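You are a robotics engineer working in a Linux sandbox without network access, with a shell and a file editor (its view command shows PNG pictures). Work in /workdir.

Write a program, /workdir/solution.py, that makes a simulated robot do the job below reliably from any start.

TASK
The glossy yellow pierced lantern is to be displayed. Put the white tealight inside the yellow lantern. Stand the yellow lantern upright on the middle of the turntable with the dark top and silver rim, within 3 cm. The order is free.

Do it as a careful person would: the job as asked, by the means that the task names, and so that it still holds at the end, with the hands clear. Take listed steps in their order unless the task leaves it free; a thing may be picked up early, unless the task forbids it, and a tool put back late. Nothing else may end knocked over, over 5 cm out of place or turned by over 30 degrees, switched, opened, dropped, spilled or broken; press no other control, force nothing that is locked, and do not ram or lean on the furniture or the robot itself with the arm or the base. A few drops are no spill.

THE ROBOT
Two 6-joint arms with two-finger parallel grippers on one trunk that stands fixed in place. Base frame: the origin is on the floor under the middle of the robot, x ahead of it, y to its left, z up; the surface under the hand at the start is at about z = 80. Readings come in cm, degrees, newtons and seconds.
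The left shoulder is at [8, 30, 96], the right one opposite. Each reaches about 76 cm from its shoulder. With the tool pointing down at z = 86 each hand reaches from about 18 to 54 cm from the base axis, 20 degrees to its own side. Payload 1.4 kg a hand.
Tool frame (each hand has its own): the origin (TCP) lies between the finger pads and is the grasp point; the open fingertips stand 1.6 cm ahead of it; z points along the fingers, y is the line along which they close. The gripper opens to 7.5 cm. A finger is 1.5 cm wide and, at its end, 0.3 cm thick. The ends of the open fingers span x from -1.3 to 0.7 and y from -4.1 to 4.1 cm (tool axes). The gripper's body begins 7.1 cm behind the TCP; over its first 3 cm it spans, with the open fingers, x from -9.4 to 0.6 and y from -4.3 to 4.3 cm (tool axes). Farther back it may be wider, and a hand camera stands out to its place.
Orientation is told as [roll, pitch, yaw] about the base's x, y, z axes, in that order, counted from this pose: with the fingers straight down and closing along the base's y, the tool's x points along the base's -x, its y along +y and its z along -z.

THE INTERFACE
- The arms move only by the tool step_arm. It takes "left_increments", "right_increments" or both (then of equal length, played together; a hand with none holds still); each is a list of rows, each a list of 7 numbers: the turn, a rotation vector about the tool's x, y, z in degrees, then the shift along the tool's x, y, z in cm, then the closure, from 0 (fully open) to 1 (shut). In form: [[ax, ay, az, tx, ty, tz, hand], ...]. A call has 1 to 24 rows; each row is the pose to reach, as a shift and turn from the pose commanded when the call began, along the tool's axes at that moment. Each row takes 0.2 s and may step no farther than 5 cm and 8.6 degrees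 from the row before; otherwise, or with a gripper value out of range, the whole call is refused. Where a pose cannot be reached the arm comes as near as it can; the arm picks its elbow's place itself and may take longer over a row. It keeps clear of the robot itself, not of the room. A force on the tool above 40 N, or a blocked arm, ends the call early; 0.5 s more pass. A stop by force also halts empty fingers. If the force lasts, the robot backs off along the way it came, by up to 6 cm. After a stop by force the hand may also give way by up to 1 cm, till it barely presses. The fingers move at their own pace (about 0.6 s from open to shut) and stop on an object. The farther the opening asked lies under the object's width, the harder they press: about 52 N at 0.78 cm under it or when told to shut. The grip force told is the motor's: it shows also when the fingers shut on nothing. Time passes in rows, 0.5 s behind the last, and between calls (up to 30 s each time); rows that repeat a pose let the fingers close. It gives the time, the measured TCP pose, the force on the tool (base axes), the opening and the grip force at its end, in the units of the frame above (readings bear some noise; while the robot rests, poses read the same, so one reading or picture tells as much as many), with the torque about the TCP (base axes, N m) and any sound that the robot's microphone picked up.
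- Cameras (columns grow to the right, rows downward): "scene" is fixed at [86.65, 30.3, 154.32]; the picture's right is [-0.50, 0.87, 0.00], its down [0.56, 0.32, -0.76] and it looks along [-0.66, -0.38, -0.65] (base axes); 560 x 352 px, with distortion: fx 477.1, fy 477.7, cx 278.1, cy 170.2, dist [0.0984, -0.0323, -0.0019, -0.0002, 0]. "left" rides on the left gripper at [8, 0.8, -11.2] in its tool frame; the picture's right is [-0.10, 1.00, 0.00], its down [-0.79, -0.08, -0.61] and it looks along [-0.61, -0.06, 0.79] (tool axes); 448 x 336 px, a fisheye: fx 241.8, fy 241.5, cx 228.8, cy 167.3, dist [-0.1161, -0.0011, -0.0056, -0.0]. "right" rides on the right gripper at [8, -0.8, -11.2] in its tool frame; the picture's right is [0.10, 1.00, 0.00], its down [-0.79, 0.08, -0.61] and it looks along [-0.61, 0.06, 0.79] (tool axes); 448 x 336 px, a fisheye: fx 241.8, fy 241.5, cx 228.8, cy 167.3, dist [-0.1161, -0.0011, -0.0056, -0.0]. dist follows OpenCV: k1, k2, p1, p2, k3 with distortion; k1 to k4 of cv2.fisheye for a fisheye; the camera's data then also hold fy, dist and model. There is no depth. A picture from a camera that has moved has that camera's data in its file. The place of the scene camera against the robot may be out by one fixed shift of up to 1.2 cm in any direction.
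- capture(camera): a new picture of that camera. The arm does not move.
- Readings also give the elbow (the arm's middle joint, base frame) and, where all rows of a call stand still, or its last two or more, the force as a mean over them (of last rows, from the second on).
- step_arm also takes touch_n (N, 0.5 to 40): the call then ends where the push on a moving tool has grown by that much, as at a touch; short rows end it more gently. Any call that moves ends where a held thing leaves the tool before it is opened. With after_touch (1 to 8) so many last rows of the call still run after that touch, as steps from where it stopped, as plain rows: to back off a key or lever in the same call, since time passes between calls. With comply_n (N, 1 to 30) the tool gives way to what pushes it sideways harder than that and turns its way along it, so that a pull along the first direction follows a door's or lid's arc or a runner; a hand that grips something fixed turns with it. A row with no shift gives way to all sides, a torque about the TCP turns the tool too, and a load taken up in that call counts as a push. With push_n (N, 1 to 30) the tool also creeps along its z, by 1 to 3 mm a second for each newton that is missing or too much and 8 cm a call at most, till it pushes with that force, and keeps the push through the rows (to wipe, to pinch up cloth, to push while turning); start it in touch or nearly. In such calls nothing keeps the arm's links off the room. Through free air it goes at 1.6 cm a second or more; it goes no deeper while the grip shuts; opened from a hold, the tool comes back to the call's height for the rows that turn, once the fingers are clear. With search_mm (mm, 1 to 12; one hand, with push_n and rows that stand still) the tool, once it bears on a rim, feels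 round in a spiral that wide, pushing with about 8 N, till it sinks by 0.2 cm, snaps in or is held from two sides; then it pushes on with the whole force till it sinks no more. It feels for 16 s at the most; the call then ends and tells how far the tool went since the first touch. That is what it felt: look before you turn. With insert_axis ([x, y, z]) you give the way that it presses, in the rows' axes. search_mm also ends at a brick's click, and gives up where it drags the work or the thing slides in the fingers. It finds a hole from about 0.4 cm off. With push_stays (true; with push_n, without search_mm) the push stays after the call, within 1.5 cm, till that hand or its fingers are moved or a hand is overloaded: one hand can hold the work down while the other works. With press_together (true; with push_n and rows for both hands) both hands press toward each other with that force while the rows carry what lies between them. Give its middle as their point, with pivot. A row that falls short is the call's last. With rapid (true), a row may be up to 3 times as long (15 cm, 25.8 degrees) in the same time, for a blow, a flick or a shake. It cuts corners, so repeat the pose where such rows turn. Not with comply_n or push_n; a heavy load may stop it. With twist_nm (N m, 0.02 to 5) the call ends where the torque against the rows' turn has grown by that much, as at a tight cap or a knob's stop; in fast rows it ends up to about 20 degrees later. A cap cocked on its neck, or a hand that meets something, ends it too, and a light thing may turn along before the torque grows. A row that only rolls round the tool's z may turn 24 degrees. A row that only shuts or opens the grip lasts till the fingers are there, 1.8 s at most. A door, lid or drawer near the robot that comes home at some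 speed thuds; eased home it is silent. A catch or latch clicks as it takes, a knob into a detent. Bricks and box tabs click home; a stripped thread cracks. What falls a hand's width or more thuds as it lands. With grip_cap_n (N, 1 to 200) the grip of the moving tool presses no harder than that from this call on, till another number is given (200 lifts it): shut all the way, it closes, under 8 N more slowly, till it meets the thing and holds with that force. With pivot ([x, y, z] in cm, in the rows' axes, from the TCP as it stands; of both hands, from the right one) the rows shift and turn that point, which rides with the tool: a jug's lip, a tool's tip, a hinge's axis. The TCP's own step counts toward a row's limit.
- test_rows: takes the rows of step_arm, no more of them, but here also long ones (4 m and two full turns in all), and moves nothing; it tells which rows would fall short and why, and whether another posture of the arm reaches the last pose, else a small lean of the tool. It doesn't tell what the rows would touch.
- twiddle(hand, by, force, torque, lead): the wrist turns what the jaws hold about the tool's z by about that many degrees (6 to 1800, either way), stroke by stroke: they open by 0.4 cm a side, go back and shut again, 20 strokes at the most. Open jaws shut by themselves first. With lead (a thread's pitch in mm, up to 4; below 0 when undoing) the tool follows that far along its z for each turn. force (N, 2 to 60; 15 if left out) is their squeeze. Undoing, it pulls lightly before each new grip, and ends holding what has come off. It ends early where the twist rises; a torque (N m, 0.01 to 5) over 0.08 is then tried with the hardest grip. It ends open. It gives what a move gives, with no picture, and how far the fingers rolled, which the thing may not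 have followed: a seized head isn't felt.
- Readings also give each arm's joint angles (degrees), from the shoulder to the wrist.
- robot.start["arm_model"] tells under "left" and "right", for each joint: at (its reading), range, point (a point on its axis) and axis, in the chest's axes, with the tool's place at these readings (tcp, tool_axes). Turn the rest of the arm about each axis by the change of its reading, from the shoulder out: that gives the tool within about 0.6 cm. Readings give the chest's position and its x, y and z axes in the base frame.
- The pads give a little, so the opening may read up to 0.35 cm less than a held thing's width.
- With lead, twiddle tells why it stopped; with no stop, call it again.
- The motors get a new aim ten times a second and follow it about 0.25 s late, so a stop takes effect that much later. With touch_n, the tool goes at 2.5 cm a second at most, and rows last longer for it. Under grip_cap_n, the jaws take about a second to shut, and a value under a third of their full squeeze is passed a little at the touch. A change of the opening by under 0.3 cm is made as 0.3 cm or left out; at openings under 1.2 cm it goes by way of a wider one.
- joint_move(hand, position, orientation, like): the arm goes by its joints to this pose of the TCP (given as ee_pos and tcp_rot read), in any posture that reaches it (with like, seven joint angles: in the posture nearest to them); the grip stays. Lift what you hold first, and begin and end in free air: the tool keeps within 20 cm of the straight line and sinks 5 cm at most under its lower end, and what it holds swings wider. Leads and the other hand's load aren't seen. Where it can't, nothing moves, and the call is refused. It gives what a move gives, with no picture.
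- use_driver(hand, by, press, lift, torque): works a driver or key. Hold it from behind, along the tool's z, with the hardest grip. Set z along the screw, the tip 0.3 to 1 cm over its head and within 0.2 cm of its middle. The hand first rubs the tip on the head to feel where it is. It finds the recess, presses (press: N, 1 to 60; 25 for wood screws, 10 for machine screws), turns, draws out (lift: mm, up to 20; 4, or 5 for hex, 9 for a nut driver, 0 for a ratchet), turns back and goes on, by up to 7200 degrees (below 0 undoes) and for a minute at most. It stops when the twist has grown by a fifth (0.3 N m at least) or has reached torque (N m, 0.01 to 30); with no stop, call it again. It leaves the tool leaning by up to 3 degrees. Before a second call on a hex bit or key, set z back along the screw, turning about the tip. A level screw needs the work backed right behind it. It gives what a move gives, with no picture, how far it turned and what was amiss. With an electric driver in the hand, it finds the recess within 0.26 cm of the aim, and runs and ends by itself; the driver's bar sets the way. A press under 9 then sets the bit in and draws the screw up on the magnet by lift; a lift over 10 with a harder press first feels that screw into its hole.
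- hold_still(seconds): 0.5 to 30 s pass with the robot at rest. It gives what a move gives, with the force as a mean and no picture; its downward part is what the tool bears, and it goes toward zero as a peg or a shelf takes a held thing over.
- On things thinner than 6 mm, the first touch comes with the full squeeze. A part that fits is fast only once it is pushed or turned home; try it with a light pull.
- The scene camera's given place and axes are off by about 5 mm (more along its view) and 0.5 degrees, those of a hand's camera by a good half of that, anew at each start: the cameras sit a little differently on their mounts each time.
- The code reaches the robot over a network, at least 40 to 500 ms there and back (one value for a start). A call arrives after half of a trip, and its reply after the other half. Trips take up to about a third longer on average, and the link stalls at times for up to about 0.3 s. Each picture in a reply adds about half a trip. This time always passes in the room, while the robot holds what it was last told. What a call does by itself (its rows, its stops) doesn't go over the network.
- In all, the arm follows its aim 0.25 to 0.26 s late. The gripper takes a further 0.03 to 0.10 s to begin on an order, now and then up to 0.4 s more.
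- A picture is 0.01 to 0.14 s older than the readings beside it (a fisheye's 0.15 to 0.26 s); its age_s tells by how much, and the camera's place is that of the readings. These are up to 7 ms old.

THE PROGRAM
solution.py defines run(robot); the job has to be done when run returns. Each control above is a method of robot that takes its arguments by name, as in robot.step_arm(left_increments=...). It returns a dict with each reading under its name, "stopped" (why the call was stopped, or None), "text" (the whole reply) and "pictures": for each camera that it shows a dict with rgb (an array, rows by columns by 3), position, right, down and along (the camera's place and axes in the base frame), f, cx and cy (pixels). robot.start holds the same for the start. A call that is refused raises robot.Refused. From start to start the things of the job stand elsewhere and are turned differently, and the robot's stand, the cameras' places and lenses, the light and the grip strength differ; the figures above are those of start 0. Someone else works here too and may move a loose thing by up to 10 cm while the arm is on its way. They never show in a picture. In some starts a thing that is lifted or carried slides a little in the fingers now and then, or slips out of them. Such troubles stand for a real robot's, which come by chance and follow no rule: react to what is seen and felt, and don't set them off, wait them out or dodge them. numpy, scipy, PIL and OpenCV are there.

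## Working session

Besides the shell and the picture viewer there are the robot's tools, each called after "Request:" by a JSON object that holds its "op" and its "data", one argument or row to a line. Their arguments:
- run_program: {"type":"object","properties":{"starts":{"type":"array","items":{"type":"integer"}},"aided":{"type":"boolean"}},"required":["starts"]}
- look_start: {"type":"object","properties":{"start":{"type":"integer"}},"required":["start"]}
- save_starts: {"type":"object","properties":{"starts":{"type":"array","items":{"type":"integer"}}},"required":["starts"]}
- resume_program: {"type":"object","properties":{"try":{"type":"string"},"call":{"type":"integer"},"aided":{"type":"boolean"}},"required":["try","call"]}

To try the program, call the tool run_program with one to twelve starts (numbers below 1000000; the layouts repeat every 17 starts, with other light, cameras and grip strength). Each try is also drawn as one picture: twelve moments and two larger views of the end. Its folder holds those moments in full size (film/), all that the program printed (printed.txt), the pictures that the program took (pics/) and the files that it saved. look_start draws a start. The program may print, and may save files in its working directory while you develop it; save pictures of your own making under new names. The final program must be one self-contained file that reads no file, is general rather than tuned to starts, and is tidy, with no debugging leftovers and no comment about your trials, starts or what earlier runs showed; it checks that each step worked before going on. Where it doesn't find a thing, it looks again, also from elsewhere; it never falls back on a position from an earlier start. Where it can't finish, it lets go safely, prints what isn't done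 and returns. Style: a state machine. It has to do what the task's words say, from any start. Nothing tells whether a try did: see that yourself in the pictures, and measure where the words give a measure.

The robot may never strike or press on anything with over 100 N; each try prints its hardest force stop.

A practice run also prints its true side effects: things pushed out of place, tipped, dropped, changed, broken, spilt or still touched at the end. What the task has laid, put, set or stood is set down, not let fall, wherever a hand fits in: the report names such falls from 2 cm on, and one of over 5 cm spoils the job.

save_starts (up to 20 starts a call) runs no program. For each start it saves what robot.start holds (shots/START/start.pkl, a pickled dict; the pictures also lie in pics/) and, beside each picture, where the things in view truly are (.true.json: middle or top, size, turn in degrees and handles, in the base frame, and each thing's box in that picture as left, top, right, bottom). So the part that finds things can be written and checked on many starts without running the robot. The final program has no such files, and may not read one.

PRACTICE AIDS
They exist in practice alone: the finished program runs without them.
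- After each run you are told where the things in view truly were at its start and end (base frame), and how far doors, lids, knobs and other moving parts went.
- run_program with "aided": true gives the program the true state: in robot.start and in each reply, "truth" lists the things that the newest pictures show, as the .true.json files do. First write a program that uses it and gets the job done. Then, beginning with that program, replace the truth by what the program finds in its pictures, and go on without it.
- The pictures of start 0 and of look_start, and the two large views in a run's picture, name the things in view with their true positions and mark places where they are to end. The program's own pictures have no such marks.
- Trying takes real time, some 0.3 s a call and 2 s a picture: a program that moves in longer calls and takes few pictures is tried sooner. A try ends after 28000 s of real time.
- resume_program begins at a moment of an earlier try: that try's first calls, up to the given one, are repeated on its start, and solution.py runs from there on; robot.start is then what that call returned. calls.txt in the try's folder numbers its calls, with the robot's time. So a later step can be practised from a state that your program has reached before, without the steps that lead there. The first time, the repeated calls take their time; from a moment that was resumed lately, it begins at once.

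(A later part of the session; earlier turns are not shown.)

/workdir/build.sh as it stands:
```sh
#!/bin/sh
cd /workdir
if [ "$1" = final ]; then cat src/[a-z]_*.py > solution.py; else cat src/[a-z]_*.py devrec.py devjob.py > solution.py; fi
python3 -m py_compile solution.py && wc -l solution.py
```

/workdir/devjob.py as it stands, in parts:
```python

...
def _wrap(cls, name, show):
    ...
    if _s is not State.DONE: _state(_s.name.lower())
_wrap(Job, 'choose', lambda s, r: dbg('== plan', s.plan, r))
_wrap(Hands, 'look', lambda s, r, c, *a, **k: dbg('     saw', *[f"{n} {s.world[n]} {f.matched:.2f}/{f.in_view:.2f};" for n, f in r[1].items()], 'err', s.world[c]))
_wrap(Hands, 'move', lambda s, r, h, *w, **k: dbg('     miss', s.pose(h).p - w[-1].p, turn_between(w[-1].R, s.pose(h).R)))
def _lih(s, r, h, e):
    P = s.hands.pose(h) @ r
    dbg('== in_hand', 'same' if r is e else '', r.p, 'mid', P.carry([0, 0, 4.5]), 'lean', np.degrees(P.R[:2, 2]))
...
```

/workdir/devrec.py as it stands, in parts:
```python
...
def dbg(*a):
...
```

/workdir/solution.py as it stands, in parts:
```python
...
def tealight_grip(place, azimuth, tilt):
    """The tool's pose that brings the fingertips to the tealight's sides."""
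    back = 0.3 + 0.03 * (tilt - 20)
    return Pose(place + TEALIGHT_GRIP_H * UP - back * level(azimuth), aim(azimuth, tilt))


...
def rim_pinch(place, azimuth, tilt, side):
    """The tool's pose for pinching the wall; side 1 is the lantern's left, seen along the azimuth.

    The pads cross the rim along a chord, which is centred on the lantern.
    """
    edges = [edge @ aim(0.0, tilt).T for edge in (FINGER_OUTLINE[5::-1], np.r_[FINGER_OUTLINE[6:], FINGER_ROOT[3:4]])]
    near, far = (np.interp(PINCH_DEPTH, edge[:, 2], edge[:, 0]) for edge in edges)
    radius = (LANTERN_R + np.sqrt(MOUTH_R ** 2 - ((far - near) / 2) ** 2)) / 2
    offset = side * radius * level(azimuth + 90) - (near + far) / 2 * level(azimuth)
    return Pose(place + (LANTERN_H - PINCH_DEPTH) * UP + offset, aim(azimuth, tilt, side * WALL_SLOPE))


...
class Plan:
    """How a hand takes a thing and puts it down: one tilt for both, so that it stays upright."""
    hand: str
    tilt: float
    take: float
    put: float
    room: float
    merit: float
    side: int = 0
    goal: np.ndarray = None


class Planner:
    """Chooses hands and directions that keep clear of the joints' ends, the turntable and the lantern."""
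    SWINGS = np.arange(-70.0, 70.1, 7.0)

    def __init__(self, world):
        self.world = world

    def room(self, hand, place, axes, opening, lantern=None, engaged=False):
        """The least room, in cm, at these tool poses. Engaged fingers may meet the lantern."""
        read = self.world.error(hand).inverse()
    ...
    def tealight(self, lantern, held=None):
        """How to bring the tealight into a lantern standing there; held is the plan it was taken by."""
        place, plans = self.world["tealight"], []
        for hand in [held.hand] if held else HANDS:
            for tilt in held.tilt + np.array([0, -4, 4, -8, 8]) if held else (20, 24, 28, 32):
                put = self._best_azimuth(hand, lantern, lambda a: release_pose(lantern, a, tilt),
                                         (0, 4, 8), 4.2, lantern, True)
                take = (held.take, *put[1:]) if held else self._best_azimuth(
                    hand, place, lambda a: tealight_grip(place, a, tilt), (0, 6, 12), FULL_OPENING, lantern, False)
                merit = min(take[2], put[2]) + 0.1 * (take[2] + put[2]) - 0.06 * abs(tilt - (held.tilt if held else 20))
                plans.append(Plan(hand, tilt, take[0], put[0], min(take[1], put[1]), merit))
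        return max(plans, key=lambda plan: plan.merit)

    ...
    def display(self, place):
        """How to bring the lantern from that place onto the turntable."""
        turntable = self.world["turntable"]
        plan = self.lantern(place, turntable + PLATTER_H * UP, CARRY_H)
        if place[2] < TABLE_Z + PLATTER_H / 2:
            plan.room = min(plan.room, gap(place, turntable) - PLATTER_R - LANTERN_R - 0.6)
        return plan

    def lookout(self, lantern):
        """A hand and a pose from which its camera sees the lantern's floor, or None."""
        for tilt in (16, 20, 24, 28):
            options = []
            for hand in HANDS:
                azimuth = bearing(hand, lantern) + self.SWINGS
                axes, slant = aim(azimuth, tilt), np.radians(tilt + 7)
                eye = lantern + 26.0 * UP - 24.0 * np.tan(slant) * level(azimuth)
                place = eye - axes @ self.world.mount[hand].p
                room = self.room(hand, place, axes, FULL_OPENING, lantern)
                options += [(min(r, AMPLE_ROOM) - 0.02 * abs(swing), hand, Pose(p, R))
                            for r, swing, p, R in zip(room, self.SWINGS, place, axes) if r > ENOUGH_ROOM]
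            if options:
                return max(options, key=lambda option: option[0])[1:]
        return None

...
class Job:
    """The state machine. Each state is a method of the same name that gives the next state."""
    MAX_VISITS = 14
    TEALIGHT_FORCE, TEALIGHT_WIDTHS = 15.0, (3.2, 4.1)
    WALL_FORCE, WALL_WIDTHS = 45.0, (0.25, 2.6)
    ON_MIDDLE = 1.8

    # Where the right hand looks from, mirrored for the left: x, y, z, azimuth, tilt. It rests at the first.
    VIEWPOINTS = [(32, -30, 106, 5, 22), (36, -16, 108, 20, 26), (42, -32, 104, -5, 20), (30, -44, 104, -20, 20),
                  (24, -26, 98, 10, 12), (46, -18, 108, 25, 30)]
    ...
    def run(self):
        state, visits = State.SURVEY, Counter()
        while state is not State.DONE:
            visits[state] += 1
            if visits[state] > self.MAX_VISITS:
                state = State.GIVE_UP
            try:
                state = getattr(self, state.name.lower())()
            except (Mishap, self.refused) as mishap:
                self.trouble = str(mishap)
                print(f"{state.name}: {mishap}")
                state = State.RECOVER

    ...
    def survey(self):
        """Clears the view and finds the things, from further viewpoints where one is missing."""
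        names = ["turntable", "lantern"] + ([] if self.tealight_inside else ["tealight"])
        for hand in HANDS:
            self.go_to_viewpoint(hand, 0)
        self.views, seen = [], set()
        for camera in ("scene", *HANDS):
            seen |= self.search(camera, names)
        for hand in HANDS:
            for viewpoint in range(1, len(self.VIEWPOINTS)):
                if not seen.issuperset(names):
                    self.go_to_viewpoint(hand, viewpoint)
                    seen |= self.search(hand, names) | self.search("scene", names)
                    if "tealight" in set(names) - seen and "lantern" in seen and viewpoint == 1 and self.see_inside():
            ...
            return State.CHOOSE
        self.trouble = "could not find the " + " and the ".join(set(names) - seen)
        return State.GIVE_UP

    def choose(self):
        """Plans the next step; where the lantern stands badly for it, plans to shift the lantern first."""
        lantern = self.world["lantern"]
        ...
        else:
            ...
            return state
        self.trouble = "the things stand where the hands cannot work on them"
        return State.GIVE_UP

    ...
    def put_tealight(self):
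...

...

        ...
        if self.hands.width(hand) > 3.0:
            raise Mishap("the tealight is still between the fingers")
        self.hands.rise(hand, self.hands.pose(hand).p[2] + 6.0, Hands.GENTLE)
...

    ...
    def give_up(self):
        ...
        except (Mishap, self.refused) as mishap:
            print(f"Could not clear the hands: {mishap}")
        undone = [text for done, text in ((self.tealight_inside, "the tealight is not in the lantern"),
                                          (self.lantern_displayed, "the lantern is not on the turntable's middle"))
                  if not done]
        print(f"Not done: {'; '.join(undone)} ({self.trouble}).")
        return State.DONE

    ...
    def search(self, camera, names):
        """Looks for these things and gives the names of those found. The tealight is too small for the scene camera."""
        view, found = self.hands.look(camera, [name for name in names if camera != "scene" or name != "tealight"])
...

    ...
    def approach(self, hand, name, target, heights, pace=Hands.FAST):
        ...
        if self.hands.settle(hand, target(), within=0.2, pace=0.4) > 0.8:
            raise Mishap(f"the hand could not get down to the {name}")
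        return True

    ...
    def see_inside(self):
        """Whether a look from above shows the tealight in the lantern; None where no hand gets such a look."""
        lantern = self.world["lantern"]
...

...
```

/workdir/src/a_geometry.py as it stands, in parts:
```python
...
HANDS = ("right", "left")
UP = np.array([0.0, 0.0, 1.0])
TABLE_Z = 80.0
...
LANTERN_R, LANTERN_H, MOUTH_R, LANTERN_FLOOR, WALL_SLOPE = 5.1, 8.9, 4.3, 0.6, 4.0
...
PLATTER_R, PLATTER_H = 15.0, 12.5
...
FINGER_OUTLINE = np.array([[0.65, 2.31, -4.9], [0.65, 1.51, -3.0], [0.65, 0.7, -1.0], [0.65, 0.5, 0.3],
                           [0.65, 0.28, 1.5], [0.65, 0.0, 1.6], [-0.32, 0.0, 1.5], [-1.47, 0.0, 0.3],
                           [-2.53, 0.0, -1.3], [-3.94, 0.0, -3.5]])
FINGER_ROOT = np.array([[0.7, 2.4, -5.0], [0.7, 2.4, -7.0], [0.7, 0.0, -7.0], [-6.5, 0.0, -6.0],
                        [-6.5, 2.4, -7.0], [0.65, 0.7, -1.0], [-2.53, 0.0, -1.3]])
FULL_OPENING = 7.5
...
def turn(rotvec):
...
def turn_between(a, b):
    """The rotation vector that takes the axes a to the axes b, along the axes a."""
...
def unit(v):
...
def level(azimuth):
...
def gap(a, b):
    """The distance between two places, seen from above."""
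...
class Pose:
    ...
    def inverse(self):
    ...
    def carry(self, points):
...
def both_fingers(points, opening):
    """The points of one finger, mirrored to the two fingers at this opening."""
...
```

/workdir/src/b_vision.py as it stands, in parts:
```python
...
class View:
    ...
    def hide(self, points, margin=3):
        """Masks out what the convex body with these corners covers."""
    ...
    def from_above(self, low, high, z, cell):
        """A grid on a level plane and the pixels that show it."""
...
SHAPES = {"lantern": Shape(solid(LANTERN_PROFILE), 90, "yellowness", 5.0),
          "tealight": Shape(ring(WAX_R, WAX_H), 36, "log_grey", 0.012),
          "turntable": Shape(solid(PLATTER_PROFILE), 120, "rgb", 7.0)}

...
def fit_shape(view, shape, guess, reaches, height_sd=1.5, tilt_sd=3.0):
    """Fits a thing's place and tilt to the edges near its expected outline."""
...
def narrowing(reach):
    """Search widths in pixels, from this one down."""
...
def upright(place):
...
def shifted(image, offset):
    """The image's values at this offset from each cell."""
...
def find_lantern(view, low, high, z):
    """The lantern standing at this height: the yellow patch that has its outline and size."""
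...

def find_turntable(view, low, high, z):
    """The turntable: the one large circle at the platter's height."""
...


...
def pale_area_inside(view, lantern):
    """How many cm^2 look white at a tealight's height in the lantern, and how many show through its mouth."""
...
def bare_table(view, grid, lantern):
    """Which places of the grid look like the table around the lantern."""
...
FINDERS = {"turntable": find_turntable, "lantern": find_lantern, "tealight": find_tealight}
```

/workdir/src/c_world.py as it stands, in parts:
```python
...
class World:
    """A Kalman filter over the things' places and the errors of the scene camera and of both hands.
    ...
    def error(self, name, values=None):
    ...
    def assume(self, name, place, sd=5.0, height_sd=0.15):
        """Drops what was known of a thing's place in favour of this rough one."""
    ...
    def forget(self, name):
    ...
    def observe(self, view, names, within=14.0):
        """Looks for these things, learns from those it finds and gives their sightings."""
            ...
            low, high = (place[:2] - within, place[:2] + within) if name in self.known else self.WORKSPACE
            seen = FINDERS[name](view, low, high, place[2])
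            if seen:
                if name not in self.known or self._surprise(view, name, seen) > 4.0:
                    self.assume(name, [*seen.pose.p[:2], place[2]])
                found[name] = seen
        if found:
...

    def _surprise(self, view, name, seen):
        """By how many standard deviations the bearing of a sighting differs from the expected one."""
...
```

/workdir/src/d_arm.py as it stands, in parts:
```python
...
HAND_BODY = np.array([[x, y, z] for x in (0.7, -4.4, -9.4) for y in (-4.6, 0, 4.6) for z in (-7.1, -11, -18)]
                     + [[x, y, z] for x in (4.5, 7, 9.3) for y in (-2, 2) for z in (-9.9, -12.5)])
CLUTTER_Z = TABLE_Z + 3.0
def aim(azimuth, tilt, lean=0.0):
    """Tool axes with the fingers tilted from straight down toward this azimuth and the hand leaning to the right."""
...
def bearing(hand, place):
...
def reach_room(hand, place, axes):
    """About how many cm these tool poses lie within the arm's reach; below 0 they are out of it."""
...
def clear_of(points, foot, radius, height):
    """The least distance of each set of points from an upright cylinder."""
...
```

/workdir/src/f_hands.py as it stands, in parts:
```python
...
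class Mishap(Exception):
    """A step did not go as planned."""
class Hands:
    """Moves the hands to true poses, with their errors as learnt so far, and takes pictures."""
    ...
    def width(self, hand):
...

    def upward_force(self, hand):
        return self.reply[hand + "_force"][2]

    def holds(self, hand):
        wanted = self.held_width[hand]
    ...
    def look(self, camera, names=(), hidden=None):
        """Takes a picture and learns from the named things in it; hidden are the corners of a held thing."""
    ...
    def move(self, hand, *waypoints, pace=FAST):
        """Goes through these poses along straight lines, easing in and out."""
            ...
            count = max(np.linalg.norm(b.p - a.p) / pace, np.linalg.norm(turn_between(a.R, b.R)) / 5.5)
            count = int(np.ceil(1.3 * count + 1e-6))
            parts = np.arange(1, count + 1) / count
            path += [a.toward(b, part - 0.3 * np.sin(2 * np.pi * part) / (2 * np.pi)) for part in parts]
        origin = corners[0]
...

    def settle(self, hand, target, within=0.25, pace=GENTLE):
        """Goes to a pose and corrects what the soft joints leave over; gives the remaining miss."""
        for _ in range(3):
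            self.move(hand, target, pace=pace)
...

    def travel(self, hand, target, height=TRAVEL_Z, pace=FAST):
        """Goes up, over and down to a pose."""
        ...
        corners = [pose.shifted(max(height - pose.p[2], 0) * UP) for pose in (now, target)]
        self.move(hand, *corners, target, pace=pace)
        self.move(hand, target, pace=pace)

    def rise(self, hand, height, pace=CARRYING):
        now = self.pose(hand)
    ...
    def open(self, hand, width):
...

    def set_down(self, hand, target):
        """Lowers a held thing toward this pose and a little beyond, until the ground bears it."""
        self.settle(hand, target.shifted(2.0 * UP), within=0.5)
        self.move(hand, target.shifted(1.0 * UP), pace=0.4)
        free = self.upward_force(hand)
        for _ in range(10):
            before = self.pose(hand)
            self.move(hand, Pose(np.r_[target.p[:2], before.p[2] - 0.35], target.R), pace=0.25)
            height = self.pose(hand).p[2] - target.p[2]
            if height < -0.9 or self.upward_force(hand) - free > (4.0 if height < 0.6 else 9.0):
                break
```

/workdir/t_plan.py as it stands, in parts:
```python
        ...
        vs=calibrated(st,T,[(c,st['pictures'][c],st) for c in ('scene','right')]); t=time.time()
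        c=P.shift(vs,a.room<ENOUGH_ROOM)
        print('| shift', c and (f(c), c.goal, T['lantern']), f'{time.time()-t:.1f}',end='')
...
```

View /workdir/my/a.png

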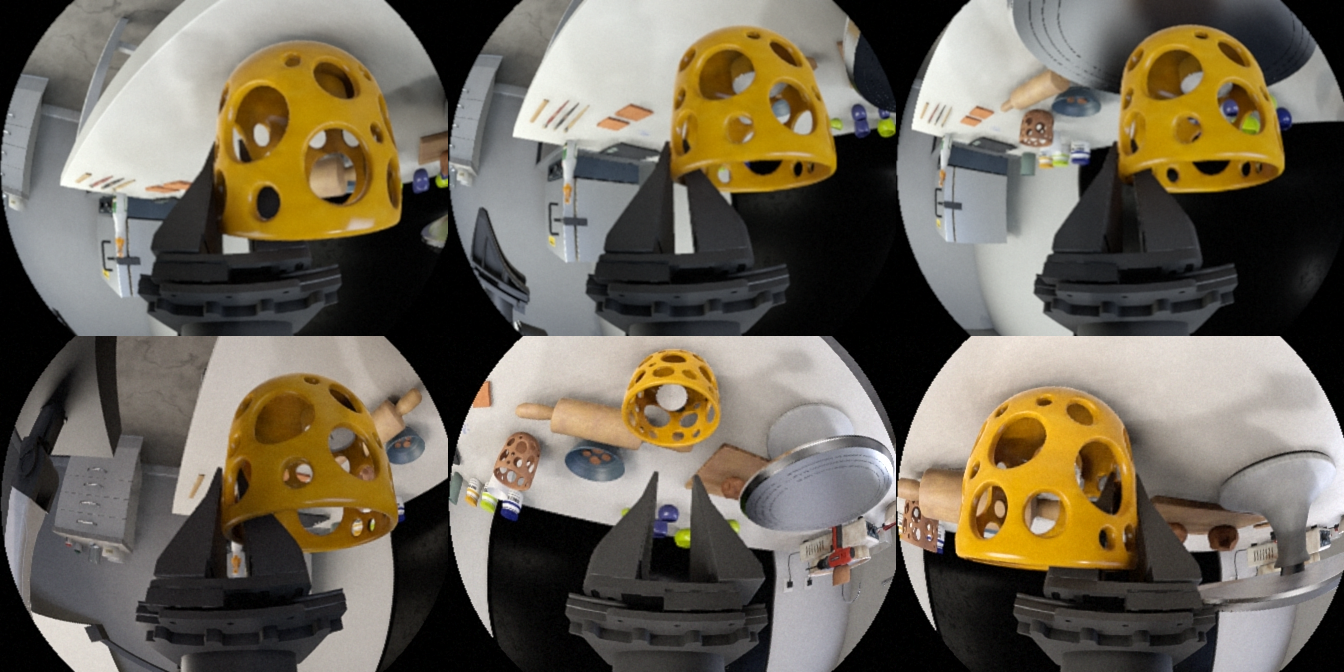

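```bash
cd /workdir && cat > src/e_plan.py <<'E'
# ---------------------------------------------------------------- planning

TEALIGHT_GRIP_H = 2.2       # the TCP above the tealight's foot
PINCH_OPENING = 4.6
CARRY_H = PLATTER_H + 3.3   # the lantern's foot above the table on its way to the platter
SHIFT_H = 1.2               # the same while it is shifted, perhaps from under the platter's edge
BESIDE_PLATTER = PLATTER_R + LANTERN_R + 3.0
TRAVEL_Z = 97.0
ENOUGH_ROOM, AMPLE_ROOM = 1.6, 3.0


def tealight_grip(place, azimuth, tilt):
    """The tool's pose that brings the fingertips to the tealight's sides."""
    back = 0.25 + 0.025 * (tilt - 20)
    return Pose(place + TEALIGHT_GRIP_H * UP - back * level(azimuth), aim(azimuth, tilt))


def release_pose(place, azimuth, tilt):
    """The tool's pose in the lantern's mouth; any deeper, the tapered fingers would wedge in it."""
    depth, ahead = 3.0 - 0.04 * abs(tilt - 20), 0.04 * (tilt - 20)
    return Pose(place + (LANTERN_H - depth) * UP + ahead * level(azimuth), aim(azimuth, tilt))


def rim_pinch(place, azimuth, tilt, side):
    """The tool's pose for pinching the wall; side 1 is the lantern's left, seen along the azimuth.

    The pads go as deep as the gripper's body allows. They cross the rim along a chord, centred on the lantern.
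    """
    axes = aim(0.0, tilt)
    depth = min(3.8, (axes @ HAND_BODY[0])[2] - 1.2)
    edges = FINGER_OUTLINE[5::-1] @ axes.T, np.r_[FINGER_OUTLINE[6:], FINGER_ROOT[3:4]] @ axes.T
    near, far = (np.interp(depth, edge[:, 2], edge[:, 0]) for edge in edges)
    radius = (LANTERN_R + np.sqrt(MOUTH_R ** 2 - ((far - near) / 2) ** 2)) / 2
    offset = side * radius * level(azimuth + 90) - (near + far) / 2 * level(azimuth)
    return Pose(place + (LANTERN_H - depth) * UP + offset, aim(azimuth, tilt, side * WALL_SLOPE))


def lift_top(place, turntable):
    """Where the lift of a lantern from this place ends: beside the platter and above it."""
    nearer = max(gap(place, turntable) - BESIDE_PLATTER, 0) * unit((turntable - place) * [1, 1, 0])
    return np.r_[(place + nearer)[:2], TABLE_Z + CARRY_H]


def on_platter(place):
    return place[2] > TABLE_Z + PLATTER_H / 2


@dataclass
class Plan:
    """How a hand takes a thing and puts it down: one tilt for both, so that it stays upright."""
    hand: str
    tilt: float
    take: float
    put: float
    room: float
    merit: float
    side: int = 0
    goal: np.ndarray = None


class Planner:
    """Chooses hands and directions that keep clear of the joints' ends, the turntable and the lantern."""
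    SWINGS = np.arange(-70.0, 70.1, 7.0)

    def __init__(self, world):
        self.world = world

    def room(self, hand, pose, opening, lantern, engaged=False):
        """The least room, in cm, at these tool poses. An engaged hand is meant to come close to the lantern."""
        read = self.world.error(hand).inverse()
        fingers = np.concatenate(both_fingers(np.r_[FINGER_OUTLINE[::2], FINGER_ROOT], opening))
        body, fingers = (pose.p[..., None, :] + part @ np.swapaxes(pose.R, -1, -2) for part in (HAND_BODY, fingers))
        whole = np.concatenate([body, fingers], -2)
        room = np.min([reach_room(hand, pose.p + pose.R @ read.p, pose.R @ read.R),
                       clear_of(whole, self.world["turntable"], PLATTER_R, PLATTER_H),
                       body[..., 2].min(-1) - CLUTTER_Z], 0)
        return room if engaged else np.minimum(room, clear_of(whole, lantern, LANTERN_R, LANTERN_H))

    def _best_azimuth(self, hand, place, grip, ways, opening, lantern, engaged):
        """The best direction for a grip at a place and for these shifts from it: azimuth, room, merit."""
        azimuth = bearing(hand, place) + self.SWINGS
        poses = grip(azimuth).shifted(np.array([0 * UP, *ways])[:, None])
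        room = self.room(hand, poses, opening, lantern, engaged).min(0)
        merit = np.minimum(room, AMPLE_ROOM) - 0.008 * np.abs(self.SWINGS)
        best = merit.argmax()
        return azimuth[best], room[best], merit[best]

    def tealight(self, lantern, held=None):
        """How to bring the tealight into a lantern standing there; held is the plan it was taken by."""
        place, plans = self.world["tealight"], []
        for hand in [held.hand] if held else HANDS:
            for tilt in held.tilt + np.array([0, -4, 4, -8, 8]) if held else (20, 24, 28, 32, 36):
                put = self._best_azimuth(hand, lantern, lambda a: release_pose(lantern, a, tilt),
                                         [5 * UP, 10 * UP], 4.2, lantern, True)
                take = (held.take, *put[1:]) if held else self._best_azimuth(
                    hand, place, lambda a: tealight_grip(place, a, tilt), [6 * UP, 12 * UP], FULL_OPENING, lantern, False)
                merit = min(take[2], put[2]) + 0.1 * (take[2] + put[2]) - 0.08 * abs(tilt - 20)
                merit -= 0.06 * abs(tilt - held.tilt) if held else 0
                plans.append(Plan(hand, tilt, take[0], put[0], min(take[1], put[1]), merit))
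        return max(plans, key=lambda plan: plan.merit)

    def lantern(self, place, goal, lift):
        """How to bring the lantern from that place to the goal; lift is the way by which it is first raised."""
        plans = []
        for hand in HANDS:
            for side in (1, -1):
                for tilt in (20, 25, 30, 35, 40, 45, 50):
                    take, put = (self._best_azimuth(hand, foot, lambda a: rim_pinch(foot, a, tilt, side),
                                                    ways, PINCH_OPENING, foot, True)
                                 for foot, ways in ((place, [8.5 * UP, 0.4 * lift, 0.7 * lift, lift]), (goal, [7 * UP])))
                    merit = min(take[2], put[2]) + 0.1 * (take[2] + put[2]) - 0.04 * (tilt - 20)
                    plans.append(Plan(hand, tilt, take[0], put[0], min(take[1], put[1]), merit, side, goal))
        return max(plans, key=lambda plan: plan.merit)

    def display(self, place):
        """How to bring the lantern from that place onto the turntable."""
        turntable = self.world["turntable"]
        plan = self.lantern(place, turntable + PLATTER_H * UP, lift_top(place, turntable) - place)
        if not on_platter(place):
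            plan.room = min(plan.room, gap(place, turntable) - PLATTER_R - LANTERN_R - 0.6)
        return plan

    def lookout(self, lantern):
        """A hand and a pose from which its camera sees the lantern's floor, or None."""
        for tilt in (16, 20, 24, 28):
            options = []
            for hand in HANDS:
                azimuth = bearing(hand, lantern) + self.SWINGS
                axes = aim(azimuth, tilt)
                eye = lantern + 26.0 * UP - 24.0 * np.tan(np.radians(tilt + 7)) * level(azimuth)
                poses = Pose(eye - axes @ self.world.mount[hand].p, axes)
                room = self.room(hand, poses, FULL_OPENING, lantern)
                options += [(min(r, AMPLE_ROOM) - 0.02 * abs(swing), hand, Pose(p, R))
                            for r, swing, p, R in zip(room, self.SWINGS, poses.p, poses.R) if r > ENOUGH_ROOM]
            if options:
                return max(options, key=lambda option: option[0])[1:]
        return None

    def shift(self, views, tealight_out):
        """How to shift the lantern over bare table to a place from which the rest can be done, or None."""
        lantern, turntable, tealight = (self.world[name] for name in ("lantern", "turntable", "tealight"))
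        grid = views[0].from_above(lantern[:2] - 32, lantern[:2] + 32, TABLE_Z, 0.5)[0]
        bare = np.any([bare_table(view, grid, lantern) for view in views], 0)
        taken = grid[~bare & (gap(grid, lantern) > LANTERN_R + 2)]
        options = []
        for distance in np.arange(4.0, 25.0, 2.0):
            for way in level(np.arange(0.0, 360.0, 15.0)):
                path = lantern + np.linspace(0, distance, 9)[:, None] * way
                to_platter = gap(path, turntable)
                if to_platter[-1] < BESIDE_PLATTER + 0.5 or to_platter.min() < min(to_platter[0] - 0.2, 22):
                    continue
                if tealight_out and (gap(path[1:], tealight) < np.linspace(7.5, 10, 8)).any():
                    continue
                in_the_way = 0.25 * (gap(taken[:, None], path).min(1) < LANTERN_R + 1.5).sum()
                if in_the_way < 15:
                    options.append((0.04 * distance + 0.12 * in_the_way, path[-1]))
        best = None
        for cost, goal in sorted(options, key=lambda option: option[0]):
            if best and 1.2 * AMPLE_ROOM - cost < best.merit:
                break
            rest = [self.display(goal)] + ([self.tealight(goal)] if tealight_out else [])
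            if min(step.room for step in rest) < 1.0:
                continue
            plan = self.lantern(lantern, goal, SHIFT_H * UP)
            tight = max(0.0, ENOUGH_ROOM + 0.8 - min(step.room for step in rest))
            plan.merit = np.mean([step.merit for step in (plan, *rest)]) - cost - tight
            if plan.room > 0.3 and (best is None or plan.merit > best.merit):
                best = plan
        return best


E
python3 - <<'E'
s=open('src/f_hands.py').read()
a=s.index('    def set_down')
s=s[:a]+'''    def set_down(self, hand, target):
        """Lowers a held thing toward this pose until the ground stops it, and eases the push."""
        self.settle(hand, target.shifted(1.5 * UP), within=0.7)
        for _ in range(7):
            before = self.pose(hand).p[2]
            self.move(hand, Pose(np.r_[target.p[:2], before - 0.8], target.R), pace=0.3)
            after = self.pose(hand).p[2]
            if before - after < 0.3 and after < target.p[2] + 0.8:
                break
        self.move(hand, self.pose(hand).shifted(0.6 * UP), pace=self.GENTLE)


'''
s=s.replace('''    def upward_force(self, hand):
        return self.reply[hand + "_force"][2]

''','')
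s=s.replace('''within=0.25, pace=GENTLE):
        """Goes to a pose and corrects what the soft joints leave over; gives the remaining miss."""
        for _ in range(3):''','''within=0.25, pace=GENTLE, tries=3):
        """Goes to a pose and corrects what the soft joints leave over; gives the remaining miss."""
        for _ in range(tries):''')
s=s.replace('''        self.move(hand, *corners, target, pace=pace)
        self.move(hand, target, pace=pace)
''','''        self.move(hand, *corners, target, pace=pace)
        if np.linalg.norm(self.pose(hand).p - target.p) > 1.0:
            self.move(hand, target, pace=pace)
''')
s=s.replace('''            count = int(np.ceil(1.3 * count + 1e-6))
            parts = np.arange(1, count + 1) / count
''','''            parts = np.linspace(0, 1, int(np.ceil(1.3 * count)) + 1)[1:]
''')
open('src/f_hands.py','w').write(s)
s=open('src/c_world.py').read()
s=s.replace('''            seen = FINDERS[name](view, low, high, place[2])
            if seen:
                if name not in self.known or self._surprise(view, name, seen) > 4.0:
                    self.assume(name, [*seen.pose.p[:2], place[2]])
''','''            seen, z = FINDERS[name](view, low, high, place[2]), place[2]
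            if name == "lantern" and name not in self.known and "turntable" in self.known:
                middle = self["turntable"] + PLATTER_H * UP
                above = find_lantern(view, middle[:2] - PLATTER_R, middle[:2] + PLATTER_R, middle[2])
                if above and (not seen or abs(above.pose.p[2] - middle[2]) < abs(seen.pose.p[2] - z)):
                    seen, z = above, middle[2]
            if seen:
                if name not in self.known or self._surprise(view, name, seen) > 4.0:
                    self.assume(name, [*seen.pose.p[:2], z])
''')
open('src/c_world.py','w').write(s)
E
cat > src/g_job.py <<'E'
# ---------------------------------------------------------------- the job

class State(Enum):
    SURVEY = auto()
    CHOOSE = auto()
    TAKE_TEALIGHT = auto()
    PUT_TEALIGHT = auto()
    CHECK_TEALIGHT = auto()
    TAKE_LANTERN = auto()
    SHIFT_LANTERN = auto()
    LIFT_LANTERN = auto()
    PUT_LANTERN = auto()
    CHECK_LANTERN = auto()
    PUT_BACK = auto()
    RECOVER = auto()
    GIVE_UP = auto()
    DONE = auto()


@dataclass
class Load:
    """A held thing: the plan it was taken by, where it stood and how it lies in the hand."""
    name: str
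    plan: Plan
    origin: np.ndarray
    in_hand: Pose

    def tool(self, foot, yaw=0.0):
        """The tool's pose that holds the thing upright at this place, turned by so much."""
        return Pose(foot, turn(yaw * UP)) @ self.in_hand.inverse()


class Job:
    """The state machine. Each state is a method of the same name that gives the next state."""
    MAX_SURVEYS, MAX_MISHAPS, MAX_REGRIPS = 16, 6, 2
    TEALIGHT_FORCE, TEALIGHT_WIDTHS = 15.0, (3.2, 4.1)
    WALL_FORCE, WALL_WIDTHS = 60.0, (0.25, 2.6)
    SAFE_SLIDE = 1.2
    ON_MIDDLE = 2.0

    # Where the right hand looks from, mirrored for the left: x, y, z, azimuth, tilt. It rests at the first.
    VIEWPOINTS = [(32, -30, 106, 5, 22), (36, -16, 108, 20, 26), (42, -32, 104, -5, 20), (30, -44, 104, -20, 20),
                  (24, -26, 98, 10, 12), (46, -18, 108, 25, 30)]

    def __init__(self, robot):
        self.world = World(robot.start)
        self.hands = Hands(robot, self.world)
        self.planner = Planner(self.world)
        self.refused = robot.Refused
        self.visits = Counter()
        self.views = []
        self.plan = None
        self.load = None
        self.spare_place = None
        self.tealight_inside = False
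        self.lantern_displayed = False
        self.trouble = "the steps did not work out"

    def run(self):
        state = State.SURVEY
        while state is not State.DONE:
            self.visits[state] += 1
            if self.visits[State.SURVEY] > self.MAX_SURVEYS or self.visits[State.RECOVER] > self.MAX_MISHAPS:
                state = State.GIVE_UP
            try:
                state = getattr(self, state.name.lower())()
            except (Mishap, self.refused) as mishap:
                self.trouble = str(mishap)
                print(f"{state.name}: {mishap}")
                state = State.RECOVER

    # ---- the states

    def survey(self):
        """Clears the view and finds the things, from further viewpoints where one is missing."""
        names = ["turntable", "lantern"] + ([] if self.tealight_inside or self.load else ["tealight"])
        for hand in HANDS:
            self.go_to_viewpoint(hand, 0)
        self.views, missing = [], set(names)
        for camera in ("scene", *HANDS):
            missing -= self.search(camera, names)
        for hand in HANDS:
            for viewpoint in range(1, len(self.VIEWPOINTS)):
                if missing == {"tealight"} and viewpoint == 1 and self.see_inside():
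                    self.tealight_inside, missing = True, set()
                if missing:
                    for name in missing - {"turntable"}:
                        self.world.forget(name)
                    self.go_to_viewpoint(hand, viewpoint)
                    missing -= self.search(hand, names) | self.search("scene", names)
            self.go_to_viewpoint(hand, 0)
        if missing:
            self.trouble = "could not find the " + " and the ".join(sorted(missing))
        return State.GIVE_UP if missing else State.CHOOSE

    def choose(self):
        """Plans the next step; where the lantern stands badly for it, plans to shift the lantern first."""
        lantern = self.world["lantern"]
        if self.load:
            self.plan = self.planner.tealight(lantern, self.load.plan)
            return State.PUT_TEALIGHT if self.plan.room > ENOUGH_ROOM / 2 else State.PUT_BACK
        if self.tealight_inside and self.lantern_on_middle():
            return State.CHECK_LANTERN
        display = self.planner.display(lantern)
        if self.tealight_inside:
            self.plan, state = display, State.TAKE_LANTERN
        else:
            self.plan, state = self.planner.tealight(lantern), State.TAKE_TEALIGHT
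        awkward = self.plan.room < ENOUGH_ROOM or (display.room < ENOUGH_ROOM and self.plan.tilt > 24)
        if awkward and not on_platter(lantern) and self.visits[State.SHIFT_LANTERN] < 4:
            shift = self.planner.shift(self.views, not self.tealight_inside)
            if shift:
                self.plan, state = shift, State.TAKE_LANTERN
        if self.plan.room > 0:
            return state
        self.trouble = "the things stand where the hands cannot work on them"
        return State.GIVE_UP

    def take_tealight(self):
        plan = self.plan
        self.prepare(plan.hand, FULL_OPENING)
        if not self.approach("tealight", lambda place: tealight_grip(place, plan.take, plan.tilt), (11.0, 4.0)):
            return State.SURVEY
        self.grip("tealight", self.TEALIGHT_FORCE, self.TEALIGHT_WIDTHS)
        self.spare_place = self.world["lantern"]
        self.hands.rise(plan.hand, self.hands.pose(plan.hand).p[2] + 2.5, Hands.GENTLE)
        return State.PUT_TEALIGHT

    def put_tealight(self):
        """Lets go of the tealight deep in the lantern. The fingers narrow again before they come out."""
        plan, hand = self.plan, self.plan.hand
        if not self.approach("lantern", lambda place: release_pose(place, plan.put, plan.tilt), (10.0, 6.0)):
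            return State.SURVEY
        for _ in range(3):
            self.hands.open(hand, self.hands.width(hand) + 0.45)
            self.hands.open(hand, 2.2)
            if self.hands.width(hand) < self.TEALIGHT_WIDTHS[0]:
                self.load = None
                self.hands.rise(hand, self.hands.pose(hand).p[2] + 6.5, Hands.GENTLE)
                return State.CHECK_TEALIGHT
            self.hands.rise(hand, self.hands.pose(hand).p[2] + 0.8, Hands.GENTLE)
        raise Mishap("the tealight is still between the fingers")

    def check_tealight(self):
        self.world.forget("tealight")
        self.tealight_inside = self.see_inside() is not False
        return State.SURVEY

    def take_lantern(self):
        plan = self.plan
        self.prepare(plan.hand, PINCH_OPENING)
        if not self.approach("lantern", lambda place: rim_pinch(place, plan.take, plan.tilt, plan.side), (9.5, 6.7)):
            return State.SURVEY
        self.grip("lantern", self.WALL_FORCE, self.WALL_WIDTHS)
        self.watch_lantern()
        return State.LIFT_LANTERN if on_platter(plan.goal) else State.SHIFT_LANTERN

    def shift_lantern(self):
        load, plan = self.load, self.plan
        self.hands.settle(plan.hand, load.tool(load.origin + SHIFT_H * UP), within=0.5, tries=5)
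        self.watch_lantern()
        self.hands.move(plan.hand, load.tool(plan.goal + SHIFT_H * UP, plan.put - plan.take), pace=Hands.GENTLE)
        self.watch_lantern()
        self.set_down(plan.goal, plan.put - plan.take)
        return State.SURVEY

    def lift_lantern(self):
        """Lifts the lantern above the platter's level. One that slides far in the fingers is taken anew."""
        load, hand = self.load, self.plan.hand
        top, slid = lift_top(load.origin, self.world["turntable"]), 0.0
        for foot in (load.origin + min(4.5, top[2] - load.origin[2]) * UP, top):
            self.hands.move(hand, load.tool(foot), pace=Hands.CARRYING)
            slid += self.watch_lantern()
            if slid > self.SAFE_SLIDE and self.visits[State.PUT_BACK] < self.MAX_REGRIPS:
                print("The lantern has slid in the fingers; taking it anew.")
                return State.PUT_BACK
        if self.held_foot()[2] < top[2] - 0.7:
            self.hands.settle(hand, load.tool(top), within=0.7, pace=Hands.CARRYING)
        return State.PUT_LANTERN

    def put_lantern(self):
        load, plan = self.load, self.plan
        yaw = plan.put - plan.take
        self.hands.move(plan.hand, load.tool(self.world["turntable"] + CARRY_H * UP, yaw), pace=Hands.CARRYING)
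        self.watch_lantern(["turntable"])
        self.set_down(self.world["turntable"] + PLATTER_H * UP, yaw)
        return State.CHECK_LANTERN

    def check_lantern(self):
        """With the hands clear, sees whether the lantern stands upright on the turntable's middle."""
        hand, sightings = self.plan.hand, []
        for camera in (hand, hand, "scene"):
            sightings.append(self.hands.look(camera, ["turntable", "lantern"])[1].get("lantern"))
            self.go_to_viewpoint(hand, 0)
        self.lantern_displayed = any(map(stands_upright, sightings)) and self.lantern_on_middle()
        if self.lantern_displayed:
            return State.DONE
        self.world.forget("lantern")
        return State.SURVEY

    def put_back(self):
        """Sets the held thing down where it came from, or on the platter if it is over that."""
        load, hand = self.load, self.load.plan.hand
        foot, place, yaw = self.held_foot(), load.origin, 0.0
        if load.name == "tealight" and gap(place, self.world["lantern"]) < 12:
            place = max(place, self.spare_place, key=lambda p: gap(p, self.world["lantern"]))
        if load.name == "lantern":
            self.watch_lantern()
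            if gap(foot, self.world["turntable"]) < PLATTER_R - LANTERN_R:
                axes = (self.hands.pose(hand) @ load.in_hand).R
                place, yaw = np.r_[foot[:2], TABLE_Z + PLATTER_H], turn_between(np.eye(3), axes)[2]
        if gap(foot, place) > 1.5:
            self.hands.move(hand, load.tool(np.r_[place[:2], foot[2]], yaw), pace=Hands.CARRYING)
        if foot[2] > place[2] + 5:
            self.hands.move(hand, load.tool(place + 4 * UP, yaw), pace=Hands.CARRYING)
        self.set_down(place, yaw)
        return State.SURVEY

    def recover(self):
        """Draws the hands up after a mishap; what has left a hand has to be found again."""
        if self.load and self.hands.holds(self.load.plan.hand):
            if self.load.name == "lantern":
                return State.PUT_BACK
        elif self.load:
            self.world.forget(self.load.name)
            self.load = None
        for hand in HANDS:
            if not self.hands.holds(hand):
                self.hands.open(hand, self.hands.width(hand) + (2.0 if self.hands.closure[hand] == 1 else 0.0))
            self.hands.rise(hand, self.safe_height())
        return State.SURVEY

    def give_up(self):
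        try:
            if self.load and self.hands.holds(self.load.plan.hand):
                self.put_back()
            self.recover()
        except (Mishap, self.refused) as mishap:
            print(f"Could not clear the hands: {mishap}")
        undone = [text for done, text in ((self.tealight_inside, "the tealight is not in the lantern"),
                                          (self.lantern_displayed, "the lantern is not on the turntable's middle"))
                  if not done]
        print(f"Not done: {'; '.join(undone)} ({self.trouble}).")
        return State.DONE

    # ---- their parts

    def safe_height(self):
        return max(TRAVEL_Z, self.world["lantern"][2] + LANTERN_H + 4.0)

    def lantern_on_middle(self):
        lantern = self.world["lantern"]
        return on_platter(lantern) and gap(lantern, self.world["turntable"]) < self.ON_MIDDLE

    def held_foot(self):
        return self.hands.pose(self.load.plan.hand).carry(self.load.in_hand.p)

    def pace(self):
        return Hands.CARRYING if self.load else Hands.FAST

    def go_to_viewpoint(self, hand, number):
        x, y, z, azimuth, tilt = self.VIEWPOINTS[number]
        mirror = 1 if hand == "right" else -1
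        target = Pose(np.array([x, mirror * y, z], float), aim(mirror * azimuth, tilt))
        if np.linalg.norm(self.hands.pose(hand).p - target.p) > 3:
            self.hands.travel(hand, target, self.safe_height(), self.pace())

    def search(self, camera, names):
        """Looks for these things and gives the names of those found. The tealight is too small for the scene camera."""
        view, found = self.hands.look(camera, [name for name in names if camera != "scene" or name != "tealight"])
        self.views.append(view)
        return set(found)

    def prepare(self, hand, opening):
        for other in HANDS:
            if other != hand:
                self.go_to_viewpoint(other, 0)
        if abs(self.hands.width(hand) - opening) > 0.3:
            self.hands.open(hand, opening)

    def approach(self, name, pose_at, heights):
        """Comes down onto a thing, looking from these heights. Stays above it unless it lies as planned."""
        hand, planned = self.plan.hand, self.world[name]

        def above(height):
            return pose_at(self.world[name]).shifted(height * UP)

        self.hands.travel(hand, above(heights[0]), self.safe_height(), self.pace())
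        for height in heights:
            if height != heights[0]:
                self.hands.settle(hand, above(height), within=0.5, pace=Hands.CARRYING)
            seen = self.hands.look(hand, [name])[1].get(name)
            if not seen or gap(self.world[name], planned) > 2.0:
                return False
            if name == "lantern" and not stands_upright(seen):
                raise Mishap("the lantern does not stand upright")
        self.hands.settle(hand, above(heights[-1] - 2.0), within=0.35)
        self.hands.move(hand, above(0.8), pace=0.6)
        if self.hands.settle(hand, above(0.0), within=0.25, pace=0.4, tries=2) > 1.0:
            raise Mishap(f"the hand could not get down to the {name}")
        return True

    def grip(self, name, force, widths):
        hand = self.plan.hand
        if not self.hands.grip(hand, force, widths):
            raise Mishap(f"the fingers did not close on the {name}")
        place = self.world[name]
        self.load = Load(name, self.plan, place, self.hands.pose(hand).inverse() @ upright(place))

    def set_down(self, place, yaw):
        """Stands the held thing there, lets go and draws the hand up."""
        load, hand = self.load, self.load.plan.hand
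        self.hands.set_down(hand, load.tool(place, yaw))
        self.world.assume(load.name, np.r_[self.held_foot()[:2], place[2]], sd=1.0)
        self.load = None
        self.hands.open(hand, self.hands.width(hand) + 2.6)
        self.hands.rise(hand, place[2] + LANTERN_H + 4.0, Hands.GENTLE)

    def watch_lantern(self, others=()):
        """Sees where the held lantern lies in the hand, and gives how far it has slid since the last look."""
        load, hand, shape = self.load, self.load.plan.hand, SHAPES["lantern"]
        view, _ = self.hands.look(hand)
        tool, before = self.hands.pose(hand), load.in_hand
        seen = max((fit_shape(view, shape, (tool @ before).shifted(-drop * UP), narrowing(20), tilt_sd=0.1)
                    for drop in (0.0, 1.5, 3.0)), key=lambda sighting: sighting.matched)
        if seen.matched > 0.25:
            load.in_hand = Pose(tool.inverse().carry(seen.pose.p), before.R)
        view.hide((tool @ load.in_hand).carry(shape.points), margin=6)
        self.world.observe(view, others, within=4.0)
        return np.linalg.norm(load.in_hand.p - before.p)

    def see_inside(self):
        """Whether a look from above shows the tealight in the lantern; None where no hand gets such a look."""
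        lookout = self.planner.lookout(self.world["lantern"])
        if lookout is None:
            return None
        hand, pose = lookout
        self.prepare(hand, self.hands.width(hand))
        self.hands.travel(hand, pose, self.safe_height())
        view, found = self.hands.look(hand, ["lantern"])
        pale, shown = pale_area_inside(view, self.world["lantern"])
        if found and (pale > 2.0 or shown > 18.0):
            return bool(pale > 2.0)
        return None


def run(robot):
    Job(robot).run()
E
python3 - <<'E'
s=open('src/b_vision.py').read()
s=s.replace('''def find_turntable(''','''def stands_upright(seen):
    """Whether a sighting of the lantern bears out the whole outline of a standing one."""
    return bool(seen) and seen.matched > 0.66 * seen.in_view and seen.pose.R[2, 2] > np.cos(np.radians(15))


def find_turntable(''')
open('src/b_vision.py','w').write(s)
s=open('devjob.py').read()
a=s.index('def _lih'); b=s.index('_pai =')
s=s[:a]+'''def _lih(s, r, *a):
    P = s.hands.pose(s.load.plan.hand) @ s.load.in_hand
    dbg('== in_hand slid %.2f' % r, s.load.in_hand.p, 'mid', P.carry([0, 0, 4.5]), 'w', s.hands.width(s.load.plan.hand), 'T', s.world['turntable'])
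_wrap(Job, 'watch_lantern', _lih)
'''+s[b:]
s=s.replace("dbg('== plan', s.plan, r)","dbg('== plan', r.name, s.plan.hand, 'tilt', s.plan.tilt, 'take %.0f put %.0f room %.1f side %d' % (s.plan.take, s.plan.put, s.plan.room, s.plan.side), s.plan.goal)")
open('devjob.py','w').write(s)
E
sed -i 's/c=P.shift(vs,a.room<ENOUGH_ROOM)/c=P.shift(vs,a.room<ENOUGH_ROOM or a.tilt>24)/' t_plan.py; python3 t_plan.py | sed 's/array//g'; ./build.sh
```

```text
0 27.0 | r tilt 20 take -1 put 28 side 0 room 5.2 | l tilt 35 take -56 put -26 side -1 room 3.0 0.05 
1 26.7 | r tilt 32 take 18 put 20 side 0 room 1.6 | l tilt 50 take -46 put -16 side -1 room -2.4 0.05 | shift ('r tilt 35 take 20 put 23 side 1 room 3.5', ([ 51.7 , -10.15,  80.  ]), ([ 57.5, -11.7,  80. ])) 1.7
2 29.7 | r tilt 20 take -3 put 14 side 0 room 4.7 | l tilt 50 take -64 put -23 side -1 room -0.1 0.04 | shift ('r tilt 20 take 14 put 23 side 1 room 3.8', ([ 40.87, -15.4 ,  80.  ]), ([ 47.8, -19.4,  80. ])) 3.8
3 26.8 | r tilt 20 take 2 put 25 side 0 room 5.3 | l tilt 45 take -46 put -18 side -1 room 2.9 0.05 
4 25.2 | r tilt 32 take 58 put 28 side 0 room 2.3 | l tilt 45 take -45 put -18 side -1 room 2.9 0.05 
5 21.8 | r tilt 20 take 11 put 55 side 0 room 3.1 | l tilt 45 take -40 put -23 side -1 room 1.1 0.05 | shift ('r tilt 20 take 13 put 30 side -1 room 3.0', ([45.1, -7.3, 80. ]), ([45.1, -3.3, 80. ])) 2.4
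6 24.6 | r tilt 20 take 42 put 30 side 0 room 2.9 | l tilt 40 take -46 put -18 side -1 room 3.4 0.05 
7 23.1 | r tilt 20 take 45 put 31 side 0 room 3.1 | l tilt 40 take -51 put -18 side -1 room 2.4 0.05 
8 18.4 | l tilt 36 take -50 put -1 side 0 room -0.8 | l tilt 50 take -22 put -11 side -1 room -2.3 0.05 | shift ('r tilt 45 take 25 put 36 side -1 room 2.9', ([44.71, -1.51, 80.  ]), ([56.3,  1.6, 80. ])) 2.1
9 18.8 | r tilt 24 take -14 put 76 side 0 room 1.7 | l tilt 50 take -28 put -23 side -1 room -1.9 0.05 | shift ('r tilt 20 take -8 put 26 side -1 room 3.0', ([ 39.64, -13.4 ,  80.  ]), ([48.3, -8.4, 80. ])) 0.6
10 19.5 | r tilt 28 take 4 put 64 side 0 room 2.4 | l tilt 45 take -37 put -23 side -1 room -1.2 0.05 | shift ('r tilt 20 take -6 put 25 side -1 room 3.1', ([ 41.8, -13.3,  80. ]), ([44.8, -8.1, 80. ])) 1.2
11 28.3 | r tilt 20 take -2 put 36 side 0 room 3.3 | l tilt 35 take -46 put -12 side 1 room 3.3 0.05 
12 18.9 | r tilt 36 take 16 put 56 side 0 room 1.5 | l tilt 45 take -25 put -11 side -1 room -1.8 0.05 | shift ('l tilt 35 take -25 put -38 side -1 room 3.1', ([46.3, -1.1, 80. ]), ([51.5,  1.9, 80. ])) 2.3
13 27.5 | r tilt 20 take -11 put 20 side 0 room 5.3 | l tilt 50 take -55 put -21 side -1 room 2.2 0.05 
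14 20.1 | r tilt 28 take 4 put 60 side 0 room 2.8 | l tilt 45 take -38 put -23 side -1 room -0.6 0.05 | shift ('r tilt 20 take 4 put 31 side -1 room 2.9', ([45.57, -6.03, 80.  ]), ([48.4, -3.2, 80. ])) 2.5
15 22.1 | r tilt 20 take -9 put 62 side 0 room 3.0 | l tilt 35 take -46 put -20 side -1 room 1.4 0.05 | shift ('r tilt 20 take 34 put 39 side -1 room 3.1', ([35.3, -6.4, 80. ]), ([41.3, -6.4, 80. ])) 1.8
16 20.8 | r tilt 28 take -17 put 34 side 0 room 2.8 | l tilt 45 take -40 put -26 side -1 room 0.1 0.05 | shift ('r tilt 20 take 27 put 26 side -1 room 3.0', ([ 39. , -13.6,  80. ]), ([ 44.2, -10.6,  80. ])) 3.6
1293 solution.py
```

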